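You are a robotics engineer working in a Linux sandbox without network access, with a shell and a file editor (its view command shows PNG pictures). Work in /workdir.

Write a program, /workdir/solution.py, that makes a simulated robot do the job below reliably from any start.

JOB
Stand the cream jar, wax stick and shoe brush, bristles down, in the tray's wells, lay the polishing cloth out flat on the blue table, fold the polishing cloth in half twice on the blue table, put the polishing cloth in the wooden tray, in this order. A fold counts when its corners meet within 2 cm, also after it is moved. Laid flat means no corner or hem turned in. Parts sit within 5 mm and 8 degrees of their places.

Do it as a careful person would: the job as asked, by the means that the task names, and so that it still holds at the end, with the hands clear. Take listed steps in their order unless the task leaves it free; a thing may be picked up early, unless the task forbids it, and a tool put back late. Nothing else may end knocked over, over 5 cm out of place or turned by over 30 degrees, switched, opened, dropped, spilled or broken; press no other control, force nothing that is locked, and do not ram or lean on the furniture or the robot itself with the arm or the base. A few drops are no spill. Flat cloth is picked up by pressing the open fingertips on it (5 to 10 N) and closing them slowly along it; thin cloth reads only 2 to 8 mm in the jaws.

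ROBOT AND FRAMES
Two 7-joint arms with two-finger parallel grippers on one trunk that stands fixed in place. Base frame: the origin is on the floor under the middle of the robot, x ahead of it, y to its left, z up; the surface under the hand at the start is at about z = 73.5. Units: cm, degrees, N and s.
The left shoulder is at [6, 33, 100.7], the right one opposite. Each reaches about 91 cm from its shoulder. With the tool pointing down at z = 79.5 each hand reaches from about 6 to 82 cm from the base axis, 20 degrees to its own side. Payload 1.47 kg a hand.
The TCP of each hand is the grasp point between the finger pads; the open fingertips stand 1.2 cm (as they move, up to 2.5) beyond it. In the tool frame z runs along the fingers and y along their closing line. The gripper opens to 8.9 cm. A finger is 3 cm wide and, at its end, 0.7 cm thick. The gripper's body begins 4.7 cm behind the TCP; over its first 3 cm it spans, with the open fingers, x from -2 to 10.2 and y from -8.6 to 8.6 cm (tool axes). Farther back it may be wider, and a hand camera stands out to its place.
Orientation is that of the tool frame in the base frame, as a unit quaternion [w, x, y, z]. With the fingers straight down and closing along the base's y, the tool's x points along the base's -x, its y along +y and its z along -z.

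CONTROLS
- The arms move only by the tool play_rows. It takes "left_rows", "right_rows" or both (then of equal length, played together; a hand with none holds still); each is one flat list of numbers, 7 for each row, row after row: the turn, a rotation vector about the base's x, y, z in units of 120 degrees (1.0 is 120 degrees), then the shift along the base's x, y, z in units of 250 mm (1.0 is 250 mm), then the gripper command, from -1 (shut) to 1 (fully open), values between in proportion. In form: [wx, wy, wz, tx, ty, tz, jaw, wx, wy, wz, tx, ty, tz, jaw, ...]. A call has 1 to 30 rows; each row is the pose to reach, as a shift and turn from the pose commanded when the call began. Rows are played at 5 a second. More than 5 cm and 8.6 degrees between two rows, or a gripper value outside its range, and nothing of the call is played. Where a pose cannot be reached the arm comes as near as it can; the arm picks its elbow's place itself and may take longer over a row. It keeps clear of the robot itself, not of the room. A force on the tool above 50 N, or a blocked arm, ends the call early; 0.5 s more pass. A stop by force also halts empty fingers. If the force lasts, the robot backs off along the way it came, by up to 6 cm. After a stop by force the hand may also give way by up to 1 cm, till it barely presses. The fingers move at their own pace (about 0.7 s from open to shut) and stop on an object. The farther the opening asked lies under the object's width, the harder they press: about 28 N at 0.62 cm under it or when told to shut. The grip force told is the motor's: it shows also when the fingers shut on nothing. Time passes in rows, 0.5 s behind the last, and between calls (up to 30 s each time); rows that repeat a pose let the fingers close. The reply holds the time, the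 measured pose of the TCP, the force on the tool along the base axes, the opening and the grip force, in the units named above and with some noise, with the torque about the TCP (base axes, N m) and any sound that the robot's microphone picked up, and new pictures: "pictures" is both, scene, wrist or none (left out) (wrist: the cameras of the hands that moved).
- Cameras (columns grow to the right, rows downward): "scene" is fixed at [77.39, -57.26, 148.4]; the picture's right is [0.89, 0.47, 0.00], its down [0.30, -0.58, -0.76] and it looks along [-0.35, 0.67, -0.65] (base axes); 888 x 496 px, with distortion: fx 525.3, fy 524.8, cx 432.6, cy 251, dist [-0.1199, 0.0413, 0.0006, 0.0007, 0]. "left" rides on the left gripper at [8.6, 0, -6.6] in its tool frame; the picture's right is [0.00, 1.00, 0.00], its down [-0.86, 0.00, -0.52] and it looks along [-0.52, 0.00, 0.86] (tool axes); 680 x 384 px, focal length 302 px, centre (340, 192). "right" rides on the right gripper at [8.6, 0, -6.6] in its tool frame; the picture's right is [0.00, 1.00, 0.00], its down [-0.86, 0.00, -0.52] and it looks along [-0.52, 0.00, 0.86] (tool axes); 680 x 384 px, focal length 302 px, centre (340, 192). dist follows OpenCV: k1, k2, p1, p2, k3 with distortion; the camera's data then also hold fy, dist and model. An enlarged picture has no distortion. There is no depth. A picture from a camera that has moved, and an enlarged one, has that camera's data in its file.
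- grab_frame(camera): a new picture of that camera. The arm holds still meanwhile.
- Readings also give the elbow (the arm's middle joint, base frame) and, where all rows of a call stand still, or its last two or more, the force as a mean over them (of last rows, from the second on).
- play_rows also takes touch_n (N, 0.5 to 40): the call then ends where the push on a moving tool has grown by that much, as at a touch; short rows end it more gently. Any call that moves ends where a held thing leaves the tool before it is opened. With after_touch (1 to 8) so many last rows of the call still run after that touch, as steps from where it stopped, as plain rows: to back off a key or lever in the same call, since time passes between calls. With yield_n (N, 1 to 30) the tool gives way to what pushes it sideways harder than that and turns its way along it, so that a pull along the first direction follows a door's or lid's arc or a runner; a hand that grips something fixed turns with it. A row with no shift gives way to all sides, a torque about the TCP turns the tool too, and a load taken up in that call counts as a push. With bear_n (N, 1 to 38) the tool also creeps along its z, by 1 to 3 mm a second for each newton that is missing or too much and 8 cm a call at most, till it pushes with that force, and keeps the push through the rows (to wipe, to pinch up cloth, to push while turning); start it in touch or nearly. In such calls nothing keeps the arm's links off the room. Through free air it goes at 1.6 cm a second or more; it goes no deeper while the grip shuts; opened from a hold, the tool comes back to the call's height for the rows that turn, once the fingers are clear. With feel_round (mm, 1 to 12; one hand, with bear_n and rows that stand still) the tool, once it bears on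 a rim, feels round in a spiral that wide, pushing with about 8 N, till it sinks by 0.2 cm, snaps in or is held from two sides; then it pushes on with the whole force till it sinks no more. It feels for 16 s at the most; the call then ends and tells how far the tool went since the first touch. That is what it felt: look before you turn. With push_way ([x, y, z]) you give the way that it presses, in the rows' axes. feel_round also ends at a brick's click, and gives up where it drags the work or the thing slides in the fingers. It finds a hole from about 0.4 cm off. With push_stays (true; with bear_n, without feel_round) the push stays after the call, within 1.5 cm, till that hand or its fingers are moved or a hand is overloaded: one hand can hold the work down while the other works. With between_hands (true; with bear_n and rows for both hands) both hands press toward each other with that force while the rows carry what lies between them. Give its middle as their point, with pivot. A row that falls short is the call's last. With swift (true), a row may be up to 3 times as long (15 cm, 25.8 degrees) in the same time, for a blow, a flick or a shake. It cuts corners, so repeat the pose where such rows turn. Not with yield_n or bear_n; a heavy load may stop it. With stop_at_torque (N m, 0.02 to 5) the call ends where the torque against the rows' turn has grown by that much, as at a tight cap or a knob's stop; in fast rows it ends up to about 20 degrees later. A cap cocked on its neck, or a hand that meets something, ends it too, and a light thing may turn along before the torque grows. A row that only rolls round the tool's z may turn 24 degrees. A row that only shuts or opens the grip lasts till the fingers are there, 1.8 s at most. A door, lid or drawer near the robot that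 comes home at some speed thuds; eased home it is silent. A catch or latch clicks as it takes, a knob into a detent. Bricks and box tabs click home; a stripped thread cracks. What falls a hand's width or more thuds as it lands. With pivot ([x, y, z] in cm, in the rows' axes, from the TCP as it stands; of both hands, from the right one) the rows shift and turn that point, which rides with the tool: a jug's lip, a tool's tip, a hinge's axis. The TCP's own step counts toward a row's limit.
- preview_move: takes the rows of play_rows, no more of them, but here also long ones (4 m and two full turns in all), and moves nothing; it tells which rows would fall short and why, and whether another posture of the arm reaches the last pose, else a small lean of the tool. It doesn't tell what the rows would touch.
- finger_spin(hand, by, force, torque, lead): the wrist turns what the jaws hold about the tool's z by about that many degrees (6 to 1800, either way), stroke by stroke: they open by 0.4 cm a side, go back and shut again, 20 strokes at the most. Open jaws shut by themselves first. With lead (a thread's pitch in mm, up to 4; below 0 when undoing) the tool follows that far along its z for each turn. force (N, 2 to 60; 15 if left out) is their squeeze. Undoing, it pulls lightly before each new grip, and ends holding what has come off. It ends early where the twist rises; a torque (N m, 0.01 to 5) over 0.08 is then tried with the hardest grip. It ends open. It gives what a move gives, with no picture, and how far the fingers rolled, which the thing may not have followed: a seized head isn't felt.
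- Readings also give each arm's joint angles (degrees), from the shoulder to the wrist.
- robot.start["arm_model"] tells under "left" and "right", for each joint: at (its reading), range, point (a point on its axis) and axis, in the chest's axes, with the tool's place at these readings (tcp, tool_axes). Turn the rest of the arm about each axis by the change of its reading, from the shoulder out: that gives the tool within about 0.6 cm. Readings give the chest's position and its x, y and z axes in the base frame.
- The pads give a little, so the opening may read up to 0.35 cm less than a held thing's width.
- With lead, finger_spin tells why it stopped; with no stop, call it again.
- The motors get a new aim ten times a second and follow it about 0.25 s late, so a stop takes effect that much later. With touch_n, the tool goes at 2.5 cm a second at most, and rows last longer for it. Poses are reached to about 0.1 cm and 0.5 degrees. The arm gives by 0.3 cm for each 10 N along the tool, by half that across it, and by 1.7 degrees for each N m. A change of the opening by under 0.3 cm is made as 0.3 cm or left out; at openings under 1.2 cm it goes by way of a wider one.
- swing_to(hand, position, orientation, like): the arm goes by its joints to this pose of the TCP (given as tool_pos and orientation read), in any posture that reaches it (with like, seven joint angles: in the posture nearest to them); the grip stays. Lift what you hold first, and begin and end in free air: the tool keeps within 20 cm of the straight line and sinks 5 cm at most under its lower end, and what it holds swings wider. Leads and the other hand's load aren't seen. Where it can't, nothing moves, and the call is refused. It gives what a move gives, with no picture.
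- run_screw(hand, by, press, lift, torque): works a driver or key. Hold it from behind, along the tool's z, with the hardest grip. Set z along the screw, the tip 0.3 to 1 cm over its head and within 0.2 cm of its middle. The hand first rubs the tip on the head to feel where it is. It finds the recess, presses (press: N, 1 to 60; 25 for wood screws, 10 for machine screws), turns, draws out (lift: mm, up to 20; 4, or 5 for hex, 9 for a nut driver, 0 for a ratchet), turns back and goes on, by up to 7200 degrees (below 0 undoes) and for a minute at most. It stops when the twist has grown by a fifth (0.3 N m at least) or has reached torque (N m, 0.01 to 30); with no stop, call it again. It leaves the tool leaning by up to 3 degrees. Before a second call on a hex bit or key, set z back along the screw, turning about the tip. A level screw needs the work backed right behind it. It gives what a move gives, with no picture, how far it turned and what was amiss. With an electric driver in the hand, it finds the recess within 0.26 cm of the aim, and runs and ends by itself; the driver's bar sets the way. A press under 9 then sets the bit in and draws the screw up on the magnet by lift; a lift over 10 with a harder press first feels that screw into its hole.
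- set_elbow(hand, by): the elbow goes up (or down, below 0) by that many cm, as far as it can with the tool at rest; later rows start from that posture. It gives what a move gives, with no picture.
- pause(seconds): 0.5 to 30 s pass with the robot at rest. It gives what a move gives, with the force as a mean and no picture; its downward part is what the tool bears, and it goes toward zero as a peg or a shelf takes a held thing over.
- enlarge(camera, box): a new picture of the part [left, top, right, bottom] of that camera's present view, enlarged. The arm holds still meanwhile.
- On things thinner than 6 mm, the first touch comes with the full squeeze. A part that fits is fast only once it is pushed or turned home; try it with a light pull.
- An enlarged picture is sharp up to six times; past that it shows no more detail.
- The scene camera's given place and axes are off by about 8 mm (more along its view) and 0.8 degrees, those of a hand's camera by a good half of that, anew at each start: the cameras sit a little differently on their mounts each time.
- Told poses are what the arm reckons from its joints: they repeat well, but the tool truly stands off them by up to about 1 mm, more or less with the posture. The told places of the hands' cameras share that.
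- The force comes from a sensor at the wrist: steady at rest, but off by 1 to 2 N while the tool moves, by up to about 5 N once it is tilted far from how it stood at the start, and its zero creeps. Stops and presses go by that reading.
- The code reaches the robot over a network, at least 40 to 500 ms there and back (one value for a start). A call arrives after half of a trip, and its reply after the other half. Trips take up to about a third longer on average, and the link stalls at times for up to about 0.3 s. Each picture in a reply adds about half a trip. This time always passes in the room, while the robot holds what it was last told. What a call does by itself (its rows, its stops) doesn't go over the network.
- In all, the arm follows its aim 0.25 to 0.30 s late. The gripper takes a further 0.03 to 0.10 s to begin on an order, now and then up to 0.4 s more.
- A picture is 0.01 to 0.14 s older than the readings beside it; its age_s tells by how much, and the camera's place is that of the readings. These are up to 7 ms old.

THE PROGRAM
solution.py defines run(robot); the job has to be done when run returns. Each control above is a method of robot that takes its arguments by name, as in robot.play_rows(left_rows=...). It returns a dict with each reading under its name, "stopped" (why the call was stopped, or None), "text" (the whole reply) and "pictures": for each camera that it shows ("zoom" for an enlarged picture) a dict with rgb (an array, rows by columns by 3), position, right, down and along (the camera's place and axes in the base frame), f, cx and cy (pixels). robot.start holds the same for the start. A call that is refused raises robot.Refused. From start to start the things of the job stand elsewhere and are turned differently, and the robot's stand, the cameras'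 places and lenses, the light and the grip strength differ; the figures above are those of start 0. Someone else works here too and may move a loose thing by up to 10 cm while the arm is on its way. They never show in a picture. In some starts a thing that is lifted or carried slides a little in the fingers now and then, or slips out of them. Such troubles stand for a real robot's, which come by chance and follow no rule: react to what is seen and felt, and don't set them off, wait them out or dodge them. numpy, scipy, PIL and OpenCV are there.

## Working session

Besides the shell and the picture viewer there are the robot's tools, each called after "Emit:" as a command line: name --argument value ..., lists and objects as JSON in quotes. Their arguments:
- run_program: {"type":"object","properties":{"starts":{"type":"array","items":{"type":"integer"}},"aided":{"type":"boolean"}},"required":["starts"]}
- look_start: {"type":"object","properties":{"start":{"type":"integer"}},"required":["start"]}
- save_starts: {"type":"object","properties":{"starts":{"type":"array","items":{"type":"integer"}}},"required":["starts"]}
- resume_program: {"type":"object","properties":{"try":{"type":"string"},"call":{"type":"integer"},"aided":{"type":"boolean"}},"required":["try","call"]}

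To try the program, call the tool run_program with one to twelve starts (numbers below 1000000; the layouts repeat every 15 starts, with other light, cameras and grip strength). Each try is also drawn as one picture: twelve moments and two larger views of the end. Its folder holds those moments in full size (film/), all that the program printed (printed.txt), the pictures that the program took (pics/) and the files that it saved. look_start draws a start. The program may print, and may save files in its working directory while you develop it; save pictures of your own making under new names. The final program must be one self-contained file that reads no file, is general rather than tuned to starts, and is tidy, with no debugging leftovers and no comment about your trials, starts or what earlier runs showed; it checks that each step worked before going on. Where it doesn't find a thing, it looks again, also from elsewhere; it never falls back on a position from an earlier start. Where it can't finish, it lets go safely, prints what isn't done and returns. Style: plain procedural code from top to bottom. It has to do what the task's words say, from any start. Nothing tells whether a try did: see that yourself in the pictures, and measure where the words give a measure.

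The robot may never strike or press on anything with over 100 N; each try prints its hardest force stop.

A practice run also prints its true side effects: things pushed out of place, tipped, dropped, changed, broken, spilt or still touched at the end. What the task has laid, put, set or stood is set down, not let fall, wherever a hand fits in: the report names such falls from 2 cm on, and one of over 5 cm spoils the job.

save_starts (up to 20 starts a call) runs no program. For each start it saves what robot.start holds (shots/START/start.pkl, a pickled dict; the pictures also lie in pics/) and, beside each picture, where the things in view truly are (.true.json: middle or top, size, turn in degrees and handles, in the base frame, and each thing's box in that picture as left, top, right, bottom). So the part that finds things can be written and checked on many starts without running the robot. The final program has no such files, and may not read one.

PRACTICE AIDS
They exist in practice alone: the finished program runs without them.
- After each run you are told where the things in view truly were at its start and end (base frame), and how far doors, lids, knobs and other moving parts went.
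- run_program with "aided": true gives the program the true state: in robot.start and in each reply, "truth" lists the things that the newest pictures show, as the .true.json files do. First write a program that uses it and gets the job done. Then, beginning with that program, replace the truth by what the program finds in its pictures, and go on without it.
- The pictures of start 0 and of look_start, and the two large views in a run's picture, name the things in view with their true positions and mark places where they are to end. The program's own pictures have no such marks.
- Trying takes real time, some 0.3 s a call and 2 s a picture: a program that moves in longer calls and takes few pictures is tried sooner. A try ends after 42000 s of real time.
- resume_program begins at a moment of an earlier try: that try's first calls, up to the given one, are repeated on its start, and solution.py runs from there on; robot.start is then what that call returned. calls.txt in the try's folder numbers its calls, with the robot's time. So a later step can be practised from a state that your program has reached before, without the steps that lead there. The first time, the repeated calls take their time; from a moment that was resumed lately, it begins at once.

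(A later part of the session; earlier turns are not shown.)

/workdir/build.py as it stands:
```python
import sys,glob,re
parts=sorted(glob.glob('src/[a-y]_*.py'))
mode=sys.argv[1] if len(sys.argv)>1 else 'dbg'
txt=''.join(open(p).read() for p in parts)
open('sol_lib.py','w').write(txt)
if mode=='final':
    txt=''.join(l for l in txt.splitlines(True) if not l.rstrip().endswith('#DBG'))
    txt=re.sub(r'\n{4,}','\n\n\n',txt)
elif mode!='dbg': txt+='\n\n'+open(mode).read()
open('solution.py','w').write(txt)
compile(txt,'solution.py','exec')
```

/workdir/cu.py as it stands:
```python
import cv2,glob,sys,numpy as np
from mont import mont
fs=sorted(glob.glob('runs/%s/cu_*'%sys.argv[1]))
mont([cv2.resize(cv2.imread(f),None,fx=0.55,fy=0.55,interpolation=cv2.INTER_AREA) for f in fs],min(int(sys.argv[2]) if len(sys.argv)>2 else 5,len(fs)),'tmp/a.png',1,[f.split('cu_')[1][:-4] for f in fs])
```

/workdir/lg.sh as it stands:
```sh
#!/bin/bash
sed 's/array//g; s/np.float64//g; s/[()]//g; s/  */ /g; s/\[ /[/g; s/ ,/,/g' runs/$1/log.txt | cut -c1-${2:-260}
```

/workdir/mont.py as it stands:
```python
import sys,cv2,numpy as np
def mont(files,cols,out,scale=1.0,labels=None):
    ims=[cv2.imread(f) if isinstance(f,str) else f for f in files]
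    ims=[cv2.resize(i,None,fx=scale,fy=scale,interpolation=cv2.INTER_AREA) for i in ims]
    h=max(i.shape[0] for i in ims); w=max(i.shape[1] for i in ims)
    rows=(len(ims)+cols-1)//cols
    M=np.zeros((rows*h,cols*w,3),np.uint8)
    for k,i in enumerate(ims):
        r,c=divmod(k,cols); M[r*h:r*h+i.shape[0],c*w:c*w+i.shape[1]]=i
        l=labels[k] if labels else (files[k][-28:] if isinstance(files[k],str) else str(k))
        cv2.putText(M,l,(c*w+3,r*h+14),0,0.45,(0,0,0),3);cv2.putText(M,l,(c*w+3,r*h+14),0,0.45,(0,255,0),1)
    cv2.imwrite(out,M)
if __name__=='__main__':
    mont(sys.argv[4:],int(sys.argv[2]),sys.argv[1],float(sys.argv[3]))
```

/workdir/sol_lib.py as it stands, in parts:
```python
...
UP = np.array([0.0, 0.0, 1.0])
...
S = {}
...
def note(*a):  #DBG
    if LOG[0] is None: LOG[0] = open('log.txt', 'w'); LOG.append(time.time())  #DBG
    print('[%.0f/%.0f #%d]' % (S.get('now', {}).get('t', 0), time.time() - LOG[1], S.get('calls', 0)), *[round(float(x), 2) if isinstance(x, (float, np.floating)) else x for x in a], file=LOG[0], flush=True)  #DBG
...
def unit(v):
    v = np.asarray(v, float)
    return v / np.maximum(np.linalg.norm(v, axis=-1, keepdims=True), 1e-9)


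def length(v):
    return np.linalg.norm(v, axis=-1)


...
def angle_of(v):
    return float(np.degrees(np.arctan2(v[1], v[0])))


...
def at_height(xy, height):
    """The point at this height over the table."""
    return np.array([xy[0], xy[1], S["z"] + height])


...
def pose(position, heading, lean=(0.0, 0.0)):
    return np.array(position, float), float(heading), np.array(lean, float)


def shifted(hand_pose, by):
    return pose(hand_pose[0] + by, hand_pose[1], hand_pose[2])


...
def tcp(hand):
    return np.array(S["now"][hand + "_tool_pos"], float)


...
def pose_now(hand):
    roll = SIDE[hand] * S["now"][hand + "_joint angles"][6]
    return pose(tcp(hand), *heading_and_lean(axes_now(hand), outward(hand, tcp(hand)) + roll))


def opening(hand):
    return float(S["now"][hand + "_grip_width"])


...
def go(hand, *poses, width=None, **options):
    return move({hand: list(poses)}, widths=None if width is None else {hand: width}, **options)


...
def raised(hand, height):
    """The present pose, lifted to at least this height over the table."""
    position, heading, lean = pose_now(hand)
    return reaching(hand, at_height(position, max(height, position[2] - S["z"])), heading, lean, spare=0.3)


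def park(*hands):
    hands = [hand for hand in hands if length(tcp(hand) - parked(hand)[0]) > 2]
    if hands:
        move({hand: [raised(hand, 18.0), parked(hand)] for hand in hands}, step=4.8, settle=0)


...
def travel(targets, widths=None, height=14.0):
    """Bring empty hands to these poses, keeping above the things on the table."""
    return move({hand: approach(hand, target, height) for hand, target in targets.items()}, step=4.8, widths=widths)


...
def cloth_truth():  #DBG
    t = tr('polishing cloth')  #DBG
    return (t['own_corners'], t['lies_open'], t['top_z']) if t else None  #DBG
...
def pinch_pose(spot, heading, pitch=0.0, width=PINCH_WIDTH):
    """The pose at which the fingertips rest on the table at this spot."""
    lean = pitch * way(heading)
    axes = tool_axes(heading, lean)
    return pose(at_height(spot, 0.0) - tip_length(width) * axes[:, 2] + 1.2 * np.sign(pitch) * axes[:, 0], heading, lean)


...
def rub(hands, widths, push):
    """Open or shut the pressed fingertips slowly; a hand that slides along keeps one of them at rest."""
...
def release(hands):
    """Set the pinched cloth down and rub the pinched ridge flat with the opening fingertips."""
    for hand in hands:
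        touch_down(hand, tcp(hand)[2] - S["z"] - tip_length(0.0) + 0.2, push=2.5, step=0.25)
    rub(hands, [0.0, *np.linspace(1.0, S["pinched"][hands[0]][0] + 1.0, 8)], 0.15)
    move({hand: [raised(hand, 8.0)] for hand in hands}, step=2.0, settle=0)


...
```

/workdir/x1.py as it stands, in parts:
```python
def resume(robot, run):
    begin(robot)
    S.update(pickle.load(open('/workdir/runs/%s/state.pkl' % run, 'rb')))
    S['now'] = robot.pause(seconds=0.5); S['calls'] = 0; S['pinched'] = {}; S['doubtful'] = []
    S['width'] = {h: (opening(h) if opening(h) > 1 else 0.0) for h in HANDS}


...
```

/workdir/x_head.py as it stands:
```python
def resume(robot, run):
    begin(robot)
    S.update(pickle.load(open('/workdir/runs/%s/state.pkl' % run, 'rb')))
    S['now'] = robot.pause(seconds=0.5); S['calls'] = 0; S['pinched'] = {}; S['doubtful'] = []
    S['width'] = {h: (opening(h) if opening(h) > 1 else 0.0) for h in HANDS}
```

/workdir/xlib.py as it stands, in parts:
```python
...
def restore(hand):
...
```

Emit:
resume_program --try "020_start5" --call 203 --aided true

```text
start 5: the program ran to its end; ended at 448 s after 22 calls; force stops 0; side effects: none; picture: runs/035_start5/film.png
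truly, at the start (base frame, cm): shoe brush middle [73.2, 22.4, 75.2], turned 158.0 degrees; cream jar middle [67.4, 2.7, 75.5], turned -8.0 degrees; wax stick middle [73.4, 12.5, 76.4], turned -149.0 degrees; polishing cloth middle [78.1, -8.3, 75.5], its own corners [[72.6, 1.1, 73.6], [76.4, -8.7, 73.6], [87.0, -17.2, 69.8], [72.0, -7.4, 73.6]], 24% lying open; blue table top [59.0, 0.5, 73.5], turned 0.0 degrees; wooden tray top [48.5, 20.0, 74.1], turned -90.0 degrees; ninth strap end middle [58.6, -38.8, 82.3], turned to 125.0 degrees (shut 0.0, open 125.0); small punch middle [39.8, 40.0, 76.5], turned -90.0 degrees; small punch middle [44.2, 40.0, 76.5], turned -90.0 degrees; small punch middle [35.4, 40.0, 76.5], turned -90.0 degrees; first strap end middle [62.2, -38.3, 82.2], turned to 125.0 degrees (shut 0.0, open 125.0); medium punch middle [48.6, 40.0, 76.5], turned -90.0 degrees; wooden tray middle [52.0, 20.0, 74.8], turned -90.0 degrees; medium punch middle [37.6, 44.0, 76.5], turned -90.0 degrees; large punch middle [42.0, 44.0, 76.5], turned -90.0 degrees; medium punch middle [46.4, 44.0, 76.5], turned -90.0 degrees
truly, at the end (base frame, cm): shoe brush middle [61.8, 24.6, 75.8], turned 90.0 degrees; cream jar middle [61.8, 16.9, 76.1], turned -98.0 degrees; wax stick middle [61.8, 12.2, 77.0], turned 121.0 degrees; polishing cloth middle [54.4, -11.1, 74.1], its own corners [[62.1, -17.5, 73.6], [61.4, -17.5, 73.8], [61.0, -18.2, 73.6], [60.6, -18.6, 74.1]], 27% lying open; blue table top [59.0, 0.5, 73.5], turned 0.0 degrees; wooden tray top [48.5, 20.0, 74.1], turned -90.0 degrees; ninth strap end middle [58.6, -38.8, 82.3], turned to 125.0 degrees (shut 0.0, open 125.0); wooden tray middle [52.0, 20.0, 74.8], turned -90.0 degrees; moulded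 upper middle [61.2, -42.1, 78.1], turned 0.0 degrees; toe rest middle [60.3, -42.0, 75.3], turned 0.0 degrees; eighth strap end middle [58.6, -45.2, 82.3], turned to 125.0 degrees (shut 0.0, open 125.0); seventh strap end middle [62.9, -45.6, 82.2], turned to 125.0 degrees (shut 0.0, open 125.0); sixth strap end middle [65.4, -45.2, 82.2], turned to 125.0 degrees (shut 0.0, open 125.0); fifth strap end middle [67.5, -43.8, 82.2], turned to 125.0 degrees (shut 0.0, open 125.0)
truly, parts that move: ninth strap end turns from 0 (shut) to 125 (open) degrees: 125 at the start, 125 to 125 on the way, 125 at the end; first strap end turns from 0 (shut) to 125 (open) degrees: 125 at the start, 125 to 125 on the way, 125 at the end; second strap end turns from 0 (shut) to 125 (open) degrees: 125 at the start, 125 to 125 on the way, 125 at the end; eighth strap end turns from 0 (shut) to 125 (open) degrees: 125 at the start, 125 to 125 on the way, 125 at the end; third strap end turns from 0 (shut) to 125 (open) degrees: 125 at the start, 125 to 125 on the way, 125 at the end; seventh strap end turns from 0 (shut) to 125 (open) degrees: 125 at the start, 125 to 125 on the way, 125 at the end; fourth strap end turns from 0 (shut) to 125 (open) degrees: 125 at the start, 125 to 125 on the way, 125 at the end; sixth strap end turns from 0 (shut) to 125 (open) degrees: 125 at the start, 125 to 125 on the way, 125 at the end
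```

```bash
cd /workdir && ./lg.sh 035_start5 200 | head; sed -i 's/wide_fold(line, 8.2, 0.6)/wide_fold(line, 8.2, 0.6, 0.15, 0.4)/' x1.py; python3 build.py x1.py
```

```text
[434/0 #9] lifted 'left', 0.41, 27.8 'right', 0.52, 6.2
[438/26 #10] snap fold hung [[69.0, -17.4, 78.5], [68.1, -17.2, 78.6], [67.8, -17.7, 78.8], [71.7, -18.4, 80.5]], 0.08, 93.4 [68.63, -5.04, 92.86], 0.41 [69.01, -16.68, 92.93], 0.52
[448/58 #13] snap d [[62.1, -17.5, 73.6], [61.4, -17.5, 73.8], [61.0, -18.2, 73.6], [60.6, -18.6, 74.1]], 0.27, 76.4 [44.24, -5.12, 83.73], 2.52 [44.18, -16.57, 83.73], 2.52
[448/58 #13] off [0.7, 0.8, 0.8, 1.9, 1.3, 1.4]
```

Emit:
resume_program --try "020_start5" --call 203 --aided true

```text
start 5: the program ran to its end; ended at 453 s after 22 calls; force stops 0; side effects: none; picture: runs/036_start5/film.png
truly, at the start (base frame, cm): shoe brush middle [73.2, 22.4, 75.2], turned 158.0 degrees; cream jar middle [67.4, 2.7, 75.5], turned -8.0 degrees; wax stick middle [73.4, 12.5, 76.4], turned -149.0 degrees; polishing cloth middle [78.1, -8.3, 75.5], its own corners [[72.6, 1.1, 73.6], [76.4, -8.7, 73.6], [87.0, -17.2, 69.8], [72.0, -7.4, 73.6]], 24% lying open; blue table top [59.0, 0.5, 73.5], turned 0.0 degrees; wooden tray top [48.5, 20.0, 74.1], turned -90.0 degrees; ninth strap end middle [58.6, -38.8, 82.3], turned to 125.0 degrees (shut 0.0, open 125.0); small punch middle [39.8, 40.0, 76.5], turned -90.0 degrees; small punch middle [44.2, 40.0, 76.5], turned -90.0 degrees; small punch middle [35.4, 40.0, 76.5], turned -90.0 degrees; first strap end middle [62.2, -38.3, 82.2], turned to 125.0 degrees (shut 0.0, open 125.0); medium punch middle [48.6, 40.0, 76.5], turned -90.0 degrees; wooden tray middle [52.0, 20.0, 74.8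], turned -90.0 degrees; medium punch middle [37.6, 44.0, 76.5], turned -90.0 degrees; large punch middle [42.0, 44.0, 76.5], turned -90.0 degrees; medium punch middle [46.4, 44.0, 76.5], turned -90.0 degrees
truly, at the end (base frame, cm): shoe brush middle [61.8, 24.6, 75.8], turned 90.0 degrees; cream jar middle [61.8, 16.9, 76.1], turned -98.0 degrees; wax stick middle [61.8, 12.2, 77.0], turned 121.0 degrees; polishing cloth middle [54.3, -10.8, 74.1], its own corners [[62.2, -17.0, 73.7], [61.4, -17.1, 73.8], [61.1, -18.0, 73.6], [60.6, -18.2, 74.0]], 26% lying open; blue table top [59.0, 0.5, 73.5], turned 0.0 degrees; wooden tray top [48.5, 20.0, 74.1], turned -90.0 degrees; ninth strap end middle [58.6, -38.8, 82.3], turned to 125.0 degrees (shut 0.0, open 125.0); wooden tray middle [52.0, 20.0, 74.8], turned -90.0 degrees; moulded upper middle [61.2, -42.1, 78.1], turned 0.0 degrees; toe rest middle [60.3, -42.0, 75.3], turned 0.0 degrees; eighth strap end middle [58.6, -45.2, 82.3], turned to 125.0 degrees (shut 0.0, open 125.0); seventh strap end middle [62.9, -45.6, 82.2], turned to 125.0 degrees (shut 0.0, open 125.0); sixth strap end middle [65.4, -45.2, 82.2], turned to 125.0 degrees (shut 0.0, open 125.0); fifth strap end middle [67.5, -43.8, 82.2], turned to 125.0 degrees (shut 0.0, open 125.0)
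truly, parts that move: ninth strap end turns from 0 (shut) to 125 (open) degrees: 125 at the start, 125 to 125 on the way, 125 at the end; first strap end turns from 0 (shut) to 125 (open) degrees: 125 at the start, 125 to 125 on the way, 125 at the end; second strap end turns from 0 (shut) to 125 (open) degrees: 125 at the start, 125 to 125 on the way, 125 at the end; eighth strap end turns from 0 (shut) to 125 (open) degrees: 125 at the start, 125 to 125 on the way, 125 at the end; third strap end turns from 0 (shut) to 125 (open) degrees: 125 at the start, 125 to 125 on the way, 125 at the end; seventh strap end turns from 0 (shut) to 125 (open) degrees: 125 at the start, 125 to 125 on the way, 125 at the end; fourth strap end turns from 0 (shut) to 125 (open) degrees: 125 at the start, 125 to 125 on the way, 125 at the end; sixth strap end turns from 0 (shut) to 125 (open) degrees: 125 at the start, 125 to 125 on the way, 125 at the end
```

```bash
cd /workdir && ./lg.sh 036_start5 200 | head; python3 cu.py '03[56]_start5' 5
```

```text
[439/0 #9] lifted 'left', 0.41, 27.7 'right', 0.43, 28.0
[443/24 #10] snap fold hung [[69.3, -17.2, 78.5], [68.1, -16.6, 78.7], [67.5, -17.5, 78.8], [71.9, -18.2, 80.7]], 0.09, 93.6 [68.53, -5.05, 92.91], 0.41 [69.01, -16.54, 92.95], 0.43
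[453/65 #13] snap d [[62.2, -17.0, 73.7], [61.4, -17.1, 73.8], [61.1, -18.0, 73.6], [60.6, -18.2, 74.0]], 0.26, 76.6 [44.29, -5.06, 83.82], 2.52 [44.17, -16.78, 83.74], 2.52
[453/65 #13] off [0.8, 1.0, 0.7, 2.0, 1.5, 1.4]
```

View /workdir/tmp/a.png

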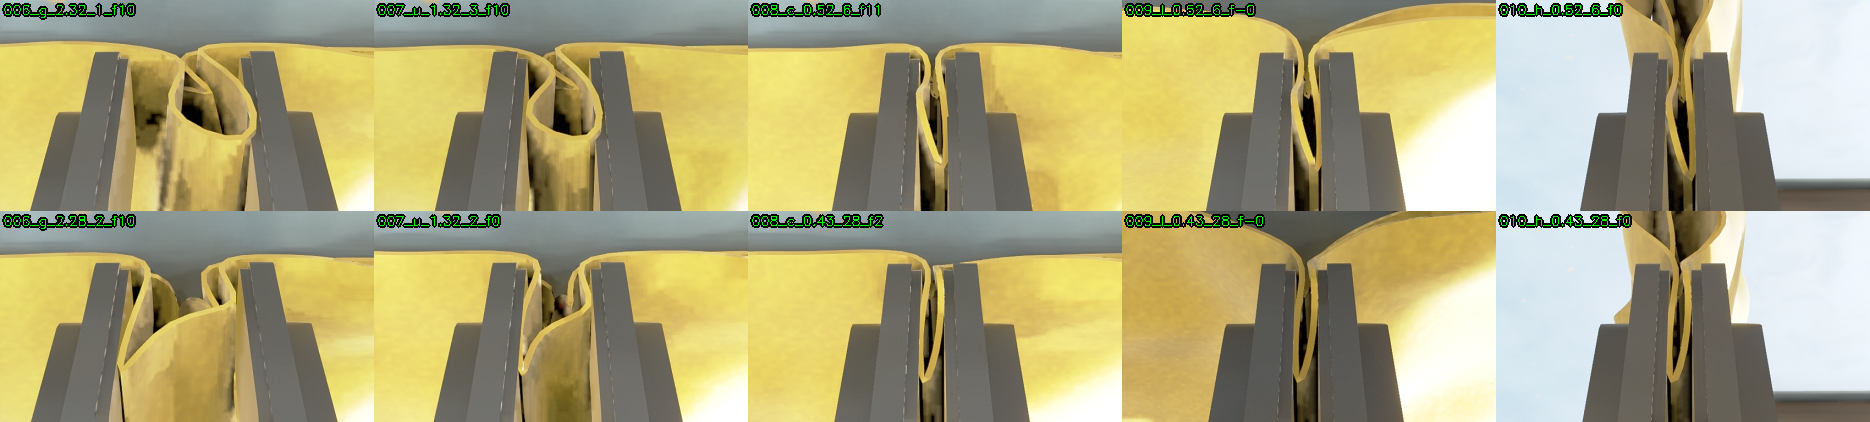

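```bash
cd /workdir; ./lg.sh 020_start5 160 | grep -nE "square|fold1" | tail -4; awk '{print $1,$2,$3,$4,$5,$6}' runs/020_start5/calls.txt | sed -n '180,192p'
```

```text
82:[328/1153 #153] square [29.31 23.6 27.03 22.89] 676.86 [86, 94, 86, 93] [0.32, 0.23, 0.19, 0.1]
91:[366/1330 #171] square [29.16 28.9 29.2 28.89] 852.71 [101, 92, 90, 98] [0.11, 0.22, 0.32, 0.12]
92:[366/1330 #171] square [29.16 28.9 29.2 28.89] 852.71 [101, 92, 90, 98] [0.11, 0.22, 0.32, 0.12]
109:[404/1468 #193] fold1 434.31 box [14.9 30.47] DIST [29.5, 0.7, 29.5, 1.4, 30.2, 28.8]
180 369.8 s play_rows  
181 369.9 s grab_frame  
182 373.1 s play_rows  
183 375.0 s play_rows  
184 377.0 s play_rows  
185 381.0 s play_rows  
186 382.3 s play_rows  
187 383.7 s play_rows  
188 386.4 s play_rows  
189 387.3 s play_rows  
190 388.2 s play_rows  
191 389.1 s play_rows  
192 389.2 s grab_frame  
```

```bash
cd /workdir && awk '{print $1,$2,$4}' runs/020_start5/calls.txt | sed -n '174,180p'; cat >> xlib.py <<'EOF'

def right_edge():
    S['truth'] = S['robot'].grab_frame(camera='scene').get('truth', [])
    c = np.array(cloth_truth()[0])[:, :2]
    c = c[np.argsort(c[:, 1])[:2]]
    c = c[np.argsort(c[:, 0])]
    return c[0], c[1], 0, 0
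EOF
cat x_head.py xlib.py - > x1.py <<'EOF'

def run(robot):
    global open_edge
    open_edge = right_edge
    resume(robot, '020_start5')
    hand = 'right'; park('left')
    travel({hand: pose(at_height((53, -22), 8), -90.0)})
    for off in (0.0, 0.35, -0.35):
      for w, push in ((3.4, 0.45), (4.0, 0.45), (5.7, 0.55), (7.0, 0.6), (8.2, 0.6)):
        a, b, ea, eb = restore(hand)
        u = unit(b - a); n = np.array([-u[1], u[0]])
        spot = (a + b) / 2 + off * u + 2.0 * n
        g = pinch_pose(spot, angle_of(-n), width=w)
        go(hand, raised(hand, 5.0), shifted(g, 2.0 * UP), shifted(g, 0.8 * UP), width=w, step=3.0, settle=0)
        go(hand, shifted(g, -0.5 * UP), step=0.25, settle=0, touch_n=3.0)
        S['pinched'][hand] = (w, 0.0)
        rub([hand], np.linspace(w, 0.0, int(w / 0.45)), push)
        go(hand, shifted(pose_now(hand), 1.5 * UP), step=0.75, settle=2)
        a2, b2, _, _ = right_edge()
        m = tcp(hand)[:2] - 2.0 * n
        note('RES', w, off, 'len', length(b - a), opening(hand), 'halves', length(a2 - m), length(b2 - m), 'diff', length(a2 - m) - length(b2 - m), 'top', cloth_truth()[2] - tcp(hand)[2] + 2.45)
        release([hand])
EOF
python3 build.py x1.py
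```

```text
174 359.3 play_rows
175 362.4 play_rows
176 363.8 play_rows
177 366.1 play_rows
178 366.2 grab_frame
179 366.5 grab_frame
180 369.8 play_rows
```

Emit:
resume_program --try "020_start5" --call 177 --aided true

```text
start 5: the program ran to its end; ended at 907 s after 208 calls; force stops 0; side effects: none; picture: runs/037_start5/film.png
truly, at the start (base frame, cm): shoe brush middle [73.2, 22.4, 75.2], turned 158.0 degrees; cream jar middle [67.4, 2.7, 75.5], turned -8.0 degrees; wax stick middle [73.4, 12.5, 76.4], turned -149.0 degrees; polishing cloth middle [78.1, -8.3, 75.5], its own corners [[72.6, 1.1, 73.6], [76.4, -8.7, 73.6], [87.0, -17.2, 69.8], [72.0, -7.4, 73.6]], 24% lying open; blue table top [59.0, 0.5, 73.5], turned 0.0 degrees; wooden tray top [48.5, 20.0, 74.1], turned -90.0 degrees; ninth strap end middle [58.6, -38.8, 82.3], turned to 125.0 degrees (shut 0.0, open 125.0); small punch middle [39.8, 40.0, 76.5], turned -90.0 degrees; small punch middle [44.2, 40.0, 76.5], turned -90.0 degrees; small punch middle [35.4, 40.0, 76.5], turned -90.0 degrees; first strap end middle [62.2, -38.3, 82.2], turned to 125.0 degrees (shut 0.0, open 125.0); medium punch middle [48.6, 40.0, 76.5], turned -90.0 degrees; wooden tray middle [52.0, 20.0, 74.8], turned -90.0 degrees; medium punch middle [37.6, 44.0, 76.5], turned -90.0 degrees; large punch middle [42.0, 44.0, 76.5], turned -90.0 degrees; medium punch middle [46.4, 44.0, 76.5], turned -90.0 degrees
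truly, at the end (base frame, cm): shoe brush middle [61.8, 24.6, 75.8], turned 90.0 degrees; cream jar middle [61.8, 16.9, 76.1], turned -98.0 degrees; wax stick middle [61.8, 12.2, 77.0], turned 121.0 degrees; polishing cloth middle [59.3, -24.2, 74.0], its own corners [[68.3, -7.1, 74.1], [41.7, -17.8, 73.6], [50.9, -40.4, 73.6], [76.8, -30.7, 73.6]], 82% lying open; blue table top [59.0, 0.5, 73.5], turned 0.0 degrees; wooden tray top [48.5, 20.0, 74.1], turned -90.0 degrees; moulded upper middle [61.1, -42.2, 78.1], turned 7.0 degrees; toe rest middle [60.3, -42.0, 75.3], turned 0.0 degrees; filled outsole middle [78.0, -46.0, 74.2], turned -90.0 degrees; small punch middle [35.4, 40.0, 76.5], turned -90.0 degrees; small punch middle [39.8, 40.0, 76.5], turned -90.0 degrees; medium punch middle [37.6, 44.0, 76.5], turned -90.0 degrees; medium punch middle [33.2, 44.0, 76.5], turned -90.0 degrees; small punch middle [44.2, 40.0, 76.5], turned -90.0 degrees; large punch middle [42.0, 44.0, 76.5], turned -90.0 degrees; medium punch middle [46.4, 44.0, 76.5], turned -90.0 degrees
truly, parts that move: ninth strap end turns from 0 (shut) to 125 (open) degrees: 125 at the start, 125 to 125 on the way, 125 at the end; first strap end turns from 0 (shut) to 125 (open) degrees: 125 at the start, 125 to 125 on the way, 125 at the end; eighth strap end turns from 0 (shut) to 125 (open) degrees: 125 at the start, 125 to 125 on the way, 125 at the end; third strap end turns from 0 (shut) to 125 (open) degrees: 125 at the start, 125 to 129.8 on the way, 129.8 at the end; fourth strap end turns from 0 (shut) to 125 (open) degrees: 125 at the start, 125 to 125 on the way, 125 at the end; fifth strap end turns from 0 (shut) to 125 (open) degrees: 125 at the start, 125 to 125 on the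 way, 125 at the end; seventh strap end turns from 0 (shut) to 125 (open) degrees: 125 at the start, 125 to 125 on the way, 125 at the end; sixth strap end turns from 0 (shut) to 125 (open) degrees: 125 at the start, 125 to 125 on the way, 125 at the end
```

```bash
cd /workdir; ./lg.sh 037_start5 200 | grep -E "RES|!!" | head -30
```

```text
[383/0 #6] RES 3.4 0.0 len 28.91 0.24 halves 13.07 12.77 diff 0.3 top 1.34
[416/55 #17] RES 4.0 0.0 len 29.51 0.24 halves 13.01 12.87 diff 0.14 top 1.33
[449/122 #28] RES 5.7 0.0 len 29.52 0.28 halves 11.76 11.19 diff 0.57 top 1.93
[489/202 #39] RES 7.0 0.0 len 29.54 0.28 halves 11.47 11.1 diff 0.38 top 2.76
[517/255 #50] RES 8.2 0.0 len 29.52 0.24 halves 10.94 10.7 diff 0.24 top 2.77
[549/325 #61] RES 3.4 0.35 len 29.42 0.2 halves 13.97 10.61 diff 3.36 top 0.78
[587/398 #72] RES 4.0 0.35 len 29.3 0.24 halves 13.02 12.58 diff 0.44 top 1.13
[627/481 #83] RES 5.7 0.35 len 29.32 0.24 halves 12.63 11.45 diff 1.18 top 1.38
[664/553 #94] RES 7.0 0.35 len 29.26 1.12 halves 12.85 11.29 diff 1.56 top 1.43
[699/619 #105] RES 8.2 0.35 len 29.44 0.24 halves 11.46 10.44 diff 1.02 top 3.15
[735/689 #116] RES 3.4 -0.35 len 29.33 0.2 halves 14.16 11.99 diff 2.17 top 3.07
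[769/757 #127] RES 4.0 -0.35 len 29.25 0.2 halves 15.3 13.09 diff 2.21 top 1.96
[807/837 #138] RES 5.7 -0.35 len 29.25 0.2 halves 16.18 13.59 diff 2.58 top 1.78
[855/962 #149] RES 7.0 -0.35 len 29.34 0.28 halves 17.01 12.79 diff 4.22 top 1.4
[900/1075 #160] RES 8.2 -0.35 len 27.77 0.36 halves 17.93 11.68 diff 6.25 top 1.44
```

```bash
cd /workdir && for r in 009_start14 016_start1; do echo == $r; ./lg.sh $r 210 | awk '/plan wax/{f=1} f{print; n++} n>15{exit}' | grep -v search | grep -v "tray \["; done; grep -l "left the tool" runs/*/log.txt | tr '\n' ' '; ls runs/027_start5/*.pkl
```

```text
== 009_start14
[90/60 #38] plan wax stick 0.308641975308642, 'left', 0.0, 10, 0, 4.6, None
[99/66 #41] close wax stick [66.15 -4.88 73.46] 0.0 0.93 [66.2, -4.9, 76.4] 50.0
[102/68 #43] close wax stick [66.12 -4.88 73.46] 0.0 0.97 [66.2, -4.9, 76.4] 50.0
[109/72 #45] gripped 2.16 25.1 [-0.2 -0.1 0.1]
[109/73 #46] hold [-0.03 0. 0. ] 1.0 [66.09 -4.92 76.36] [66.2, -4.9, 76.4] 0
[109/73 #46] carry at 5.8
[114/78 #48] !! stopped in row 12 left hand: the held thing left the tool; the commanded pose is now the measured one
[118/82 #51] in well wax stick [-0.04 -0.11 0. ] 0.05 [41.0, -26.9, 74.6] 90
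[123/88 #54] plan wax stick 2.4882398769489327, 'right', 75.0, -20, 0, 4.6, None
[134/95 #57] close wax stick [42.55 -27.5 73.46] 0.0 0.1 [41.0, -26.9, 74.6] 69.0
== 016_start1
[86/62 #46] plan wax stick 0.5598290550831382, 'left', 30.0, 10, 0, 4.6, None
[94/67 #49] close wax stick [66.08 -6.22 73.43] 0.0 0.21 [66.1, -6.2, 76.4] -87.0
[97/72 #52] plan wax stick 0.621141975308642, 'left', 15.0, 10, 0, 4.6, None
[105/76 #55] close wax stick [66.11 -6.24 73.43] 0.0 0.12 [66.1, -6.2, 76.4] -87.0
[107/81 #58] plan wax stick 0.621141975308642, 'left', 15.0, 10, 0, 4.6, None
[115/85 #61] close wax stick [66.08 -6.27 73.43] 0.0 0.11 [66.1, -6.2, 76.4] -87.0
runs/008_start12/log.txt runs/008_start18/log.txt runs/009_start12/log.txt runs/009_start14/log.txt runs/016_start0/log.txt runs/016_start8/log.txt runs/018_start13/log.txt runs/018_start4/log.txt runs/028_start5/log.txt runs/027_start5/d003_fold1.pkl
runs/027_start5/d017_fold2.pkl
runs/027_start5/d037_stowed.pkl
runs/027_start5/state.pkl
```

```bash
cd /workdir && wc -l src/*.py && cat src/a_core.py
```

```text
  314 src/a_core.py
  391 src/b_vision.py
  355 src/c_items.py
   67 src/d_cloth.py
  297 src/e_spread.py
  114 src/f_fold.py
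   26 src/y_main.py
 1564 total
"""Stand the jar, wax stick and brush in the tray; spread, fold and stow the cloth.

Lengths are in cm and angles in degrees, in the robot's base frame.  A hand pose is
(position, heading of the tool's x axis, lean), where the lean is a horizontal vector
that tells which way and by how many degrees the fingers point off the vertical.
"""
import re
from itertools import islice, product

import cv2
import numpy as np
from scipy import ndimage
from scipy.optimize import least_squares
from scipy.spatial.distance import cdist
from scipy.spatial.transform import Rotation
import time, pickle  #DBG
np.set_printoptions(precision=2, suppress=True, linewidth=200)  #DBG

HANDS = ("left", "right")
OTHER = {"left": "right", "right": "left"}
SIDE = {"left": 1.0, "right": -1.0}
SHOULDER = {"left": np.array([6.0, 33.0, 100.7]), "right": np.array([6.0, -33.0, 100.7])}
ARM_LENGTH, WRIST_BACK, WRIST_ASIDE = 64.9, 24.7, 7.6
FULL_OPEN = 8.89
CAMERA_IN_TOOL = np.array([8.6, 0.0, -6.6])
CAMERA_PITCH = 31.0
UP = np.array([0.0, 0.0, 1.0])

TRAY_SIZE, TRAY_HEIGHT, TRAY_FLOOR = (27.0, 20.0), 2.6, 0.6
BAY_MIDDLE, BAY_SIZE = np.array([-3.5, 0.0]), 18.8
WELLS = {"cream jar": np.array([9.75, -3.05]), "wax stick": np.array([9.75, -7.8]),
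         "shoe brush": np.array([9.75, 4.75])}
CLOTH_SIZE = 30.0

S = {}
LOG = [None]  #DBG
def note(*a):  #DBG
    if LOG[0] is None: LOG[0] = open('log.txt', 'w'); LOG.append(time.time())  #DBG
    print('[%.0f/%.0f #%d]' % (S.get('now', {}).get('t', 0), time.time() - LOG[1], S.get('calls', 0)), *[round(float(x), 2) if isinstance(x, (float, np.floating)) else x for x in a], file=LOG[0], flush=True)  #DBG
def tr(name, key=None):  #DBG
    for t in S.get('truth', []):  #DBG
        if t['name'] == name and (key is None or key in t): return t if key is None else t[key]  #DBG


# ---------------------------------------------------------------- geometry

def unit(v):
    v = np.asarray(v, float)
    return v / np.maximum(np.linalg.norm(v, axis=-1, keepdims=True), 1e-9)


def length(v):
    return np.linalg.norm(v, axis=-1)


def way(angle):
    return np.array([np.cos(np.radians(angle)), np.sin(np.radians(angle))])


def angle_of(v):
    return float(np.degrees(np.arctan2(v[1], v[0])))


def nearest_turn(angle, to, period=360.0):
    return angle + period * round((to - angle) / period)


def at_height(xy, height):
    """The point at this height over the table."""
    return np.array([xy[0], xy[1], S["z"] + height])


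def about(axis, angle):
    return Rotation.from_rotvec(np.radians(angle) * np.asarray(axis, float)).as_matrix()


def rectangle(middle, size):
    return np.asarray(middle) + np.array([[-1, -1], [1, -1], [1, 1], [-1, 1]]) * np.asarray(size) / 2


def circle(middle, radius, count=24):
    return np.asarray(middle) + radius * way(np.arange(count) * 360 / count).T


def lathe(*rings):
    return np.vstack([np.c_[circle((0, 0), radius, 20), np.full(20, z)] for radius, z in rings])


def tool_axes(heading, lean):
    leaning = Rotation.from_rotvec(np.radians([lean[1], -lean[0], 0.0])).as_matrix()
    return leaning @ about(UP, heading) @ np.diag([1.0, -1.0, -1.0])


def heading_and_lean(axes, near):
    z = axes[:, 2]
    lean = unit(z[:2]) * np.degrees(np.arctan2(length(z[:2]), -z[2]))
    x = Rotation.from_rotvec(np.radians([-lean[1], lean[0], 0.0])).apply(axes[:, 0])
    return nearest_turn(angle_of(x), near), lean


def pose(position, heading, lean=(0.0, 0.0)):
    return np.array(position, float), float(heading), np.array(lean, float)


def shifted(hand_pose, by):
    return pose(hand_pose[0] + by, hand_pose[1], hand_pose[2])


def tip_length(opening):
    """How far the fingertips stand beyond the TCP."""
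    return float(np.interp(opening, [0, 1.5, 3, 5, 7, 8.9], [2.45, 2.5, 2.47, 2.3, 1.87, 1.25]))


def outward(hand, point):
    return angle_of(np.asarray(point)[:2] - SHOULDER[hand][:2])


def spare_reach(hand, hand_pose):
    """How much arm length is left at this pose; below zero it is out of reach."""
    position, heading, lean = hand_pose
    if abs(heading - outward(hand, position)) > 158:
        return -99.0
    z = tool_axes(heading, lean)[:, 2]
    arm = position - WRIST_BACK * z - SHOULDER[hand]
    along = arm @ z
    return ARM_LENGTH - np.hypot(along, length(arm - along * z) - WRIST_ASIDE)


def reaching(hand, position, heading, lean=(0.0, 0.0), spare=1.0):
    """This pose, with the fingers leaning outward as far as is needed to reach it."""
    for extra in range(0, 60, 2):
        candidate = pose(position, heading, np.array(lean) + extra * way(outward(hand, position)))
        if spare_reach(hand, candidate) >= spare:
            break
    return candidate


# ---------------------------------------------------------------- room for the hand

def finger_points(width):
    tip = tip_length(width)
    return np.array([[x, side * (width / 2 + y), tip - back] for side in (-1, 1) for x in (-1.5, 0, 1.5)
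                     for back, thick in ((0, 0.7), (1.5, 1.1), (3, 1.5), (5, 2.2)) for y in (0, thick)])


def body_points(width):
    knuckles = [[x, y * (width / 2 + 4.2), -4.7] for x in (-2, 2) for y in (-1, -0.6, 0, 0.6, 1)]
    camera = [[x, y, z] for x in (6, 8, 10.2) for y in (-4.7, -2.3, 0, 2.3, 4.7) for z in (-4.7, -8)]
    return np.vstack([knuckles, camera, lathe((5.6, -8.0), (5.6, -15.0), (5.6, -25.0))[::2]])


def in_base(points, hand_pose):
    return hand_pose[0] + points @ tool_axes(*hand_pose[1:]).T


def intrusions(points):
    """How deep each point is in the space kept for things behind, left of and right of the table."""
    x, y, height = points[:, 0], points[:, 1], points[:, 2] - S["z"]
    (_, right), (far, left) = S["table"]
    return np.array([np.minimum(x - far, 2.0 * (height - 18.5)),
                     np.minimum(y - left - 5.5, 8.0 + 1.5 * np.maximum(x - far + 26.0, 0.0) - height),
                     np.minimum(right - 4.0 - y, 14.0 - height)])


def kept_clear(hand_pose, width):
    """This pose, pushed back toward the table as far as the hand intrudes on the surroundings."""
    if S["table"] is None:
        return hand_pose
    behind, left, right = np.maximum(intrusions(in_base(body_points(width), hand_pose)).max(1), 0.0)
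    return shifted(hand_pose, [-behind, right - left, 0.0])


# ---------------------------------------------------------------- motion

def tcp(hand):
    return np.array(S["now"][hand + "_tool_pos"], float)


def axes_now(hand):
    w, x, y, z = S["now"][hand + "_orientation"]
    return Rotation.from_quat([x, y, z, w]).as_matrix()


def pose_now(hand):
    roll = SIDE[hand] * S["now"][hand + "_joint angles"][6]
    return pose(tcp(hand), *heading_and_lean(axes_now(hand), outward(hand, tcp(hand)) + roll))


def opening(hand):
    return float(S["now"][hand + "_grip_width"])


def force(hand):
    return np.array(S["now"][hand + "_ft_force"], float)


def jaw_command(width):
    return float(np.clip(2 * width / FULL_OPEN - 1, -1, 1))


def play(rows, **options):
    """Play rows for one or both hands; tells whether the call was stopped early."""
    flat = {hand + "_rows": [float(v) for row in own for v in row] for hand, own in rows.items()}
    S["now"] = S["robot"].play_rows(pictures="none", **flat, **options)
    S['calls'] = S.get('calls', 0) + 1; S['truth'] = S['now'].get('truth', [])  #DBG
    for l in S['now']['text'].split('\n'):  #DBG
        if not l.startswith(('t:', 'left_', 'right_', 'chest')) and 'joints allow' not in l and 'as much as was asked' not in l and 'stops so far' not in l: note('   !!', l[:230])  #DBG
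    return bool(S["now"]["stopped"])


def spaced(paths, step):
    """The hands' paths with poses put in between, in step with each other and near enough to be rows."""
    track = {hand: [pose_now(hand)] for hand in paths}
    for leg in zip(*paths.values()):
        starts = [own[-1] for own in track.values()]
        count = max(max(length(b[0] - a[0]) / step, np.hypot(b[1] - a[1], length(b[2] - a[2])) / 7.8)
                    for a, b in zip(starts, leg))
        count = max(1, int(np.ceil(count - 1e-6)))
        for own, a, b in zip(track.values(), starts, leg):
            own += [tuple(u + (v - u) * (i + 1) / count for u, v in zip(a, b)) for i in range(count)]
    return track


def rows_to(hand, poses):
    """The rows that take this hand from where it is through these poses."""
    origin, back = tcp(hand), axes_now(hand).T
    return [[*Rotation.from_matrix(tool_axes(heading, lean) @ back).as_rotvec(degrees=True) / 120,
             *(position - origin) / 25, jaw_command(S["width"][hand])] for position, heading, lean in poses]


def reachable(paths):
    """Whether the arms can follow these paths together."""
    rows = {hand + "_rows": np.ravel(rows_to(hand, poses)).tolist() for hand, poses in paths.items()}
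    try:
        text = S["robot"].preview_move(**rows)["text"]
    except S["robot"].Refused:
        note('preview refused')  #DBG
        return False
    if "fall short" in text: note('preview', text[:150].replace('\n', ' '))  #DBG
    return "fall short" not in text


def move(paths, step=4.0, widths=None, settle=1, **options):
    """Take each hand through its list of poses, in step; tells whether it was stopped."""
    S["width"].update(widths or {})
    ahead = {hand: [kept_clear(own, S["width"][hand]) for own in poses[1:] + poses[-1:] * settle]
             for hand, poses in spaced(paths, step).items()}
    shortfalls = 0
    while all(ahead.values()):
        track = spaced(ahead, min(step + 0.5, 4.9))
        if play({hand: rows_to(hand, poses[1:31]) for hand, poses in track.items()}, **options):
            return True
        short = re.search(r"out of reach.*?row (\d+)", S["now"]["text"])
        shortfalls += short is not None
        if shortfalls > 3:
            return True
        ahead = {hand: poses[31 if short is None else int(short[1]) + 1:] for hand, poses in track.items()}
    return False


def unwind(hand):
    """Bring the arm back to its first posture if its shoulder has wound far from it; the tool stays."""
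    if np.abs(np.subtract(S["now"][hand + "_joint angles"], S["posture"][hand]))[[0, 2]].max() > 55:
        note('unwind', hand, S["now"][hand + "_joint angles"], S["posture"][hand])  #DBG
        try:
            S["now"] = S["robot"].swing_to(hand=hand, position=tcp(hand).tolist(), like=S["posture"][hand],
                                           orientation=S["now"][hand + "_orientation"])
        except S["robot"].Refused:
            note('unwind refused')  #DBG
            pass


def go(hand, *poses, width=None, **options):
    return move({hand: list(poses)}, widths=None if width is None else {hand: width}, **options)


def set_jaws(widths, rows=1, wait=2, **options):
    """Open or shut the fingers over so many rows, with the hands at rest."""
    ramp = {hand: np.linspace(opening(hand), width, rows + 1)[1:] for hand, width in widths.items()}
    S["width"].update(widths)
    return play({hand: [[0] * 6 + [jaw_command(w)] for w in [*own, *[own[-1]] * wait]]
                 for hand, own in ramp.items()}, **options)


def touch_down(hand, depth, push=3.0, step=0.3):
    """Lower the hand by at most this depth; tells whether it met something."""
    return go(hand, shifted(pose_now(hand), -depth * UP), step=step, settle=0, touch_n=push)


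def parked(hand):
    return pose([36.0, SIDE[hand] * 47.0 - 5.0, S["z"] + 32.0], SIDE[hand] * 10.0)


def raised(hand, height):
    """The present pose, lifted to at least this height over the table."""
    position, heading, lean = pose_now(hand)
    return reaching(hand, at_height(position, max(height, position[2] - S["z"])), heading, lean, spare=0.3)


def park(*hands):
    hands = [hand for hand in hands if length(tcp(hand) - parked(hand)[0]) > 2]
    if hands:
        move({hand: [raised(hand, 18.0), parked(hand)] for hand in hands}, step=4.8, settle=0)


def approach(hand, target, height):
    """A path to this pose that keeps at this height over the table on its way."""
    over = reaching(hand, at_height(target[0], max(height, target[0][2] - S["z"])), *target[1:], spare=0.3)
    return [raised(hand, height), over, target]


def travel(targets, widths=None, height=14.0):
    """Bring empty hands to these poses, keeping above the things on the table."""
    return move({hand: approach(hand, target, height) for hand, target in targets.items()}, step=4.8, widths=widths)
```

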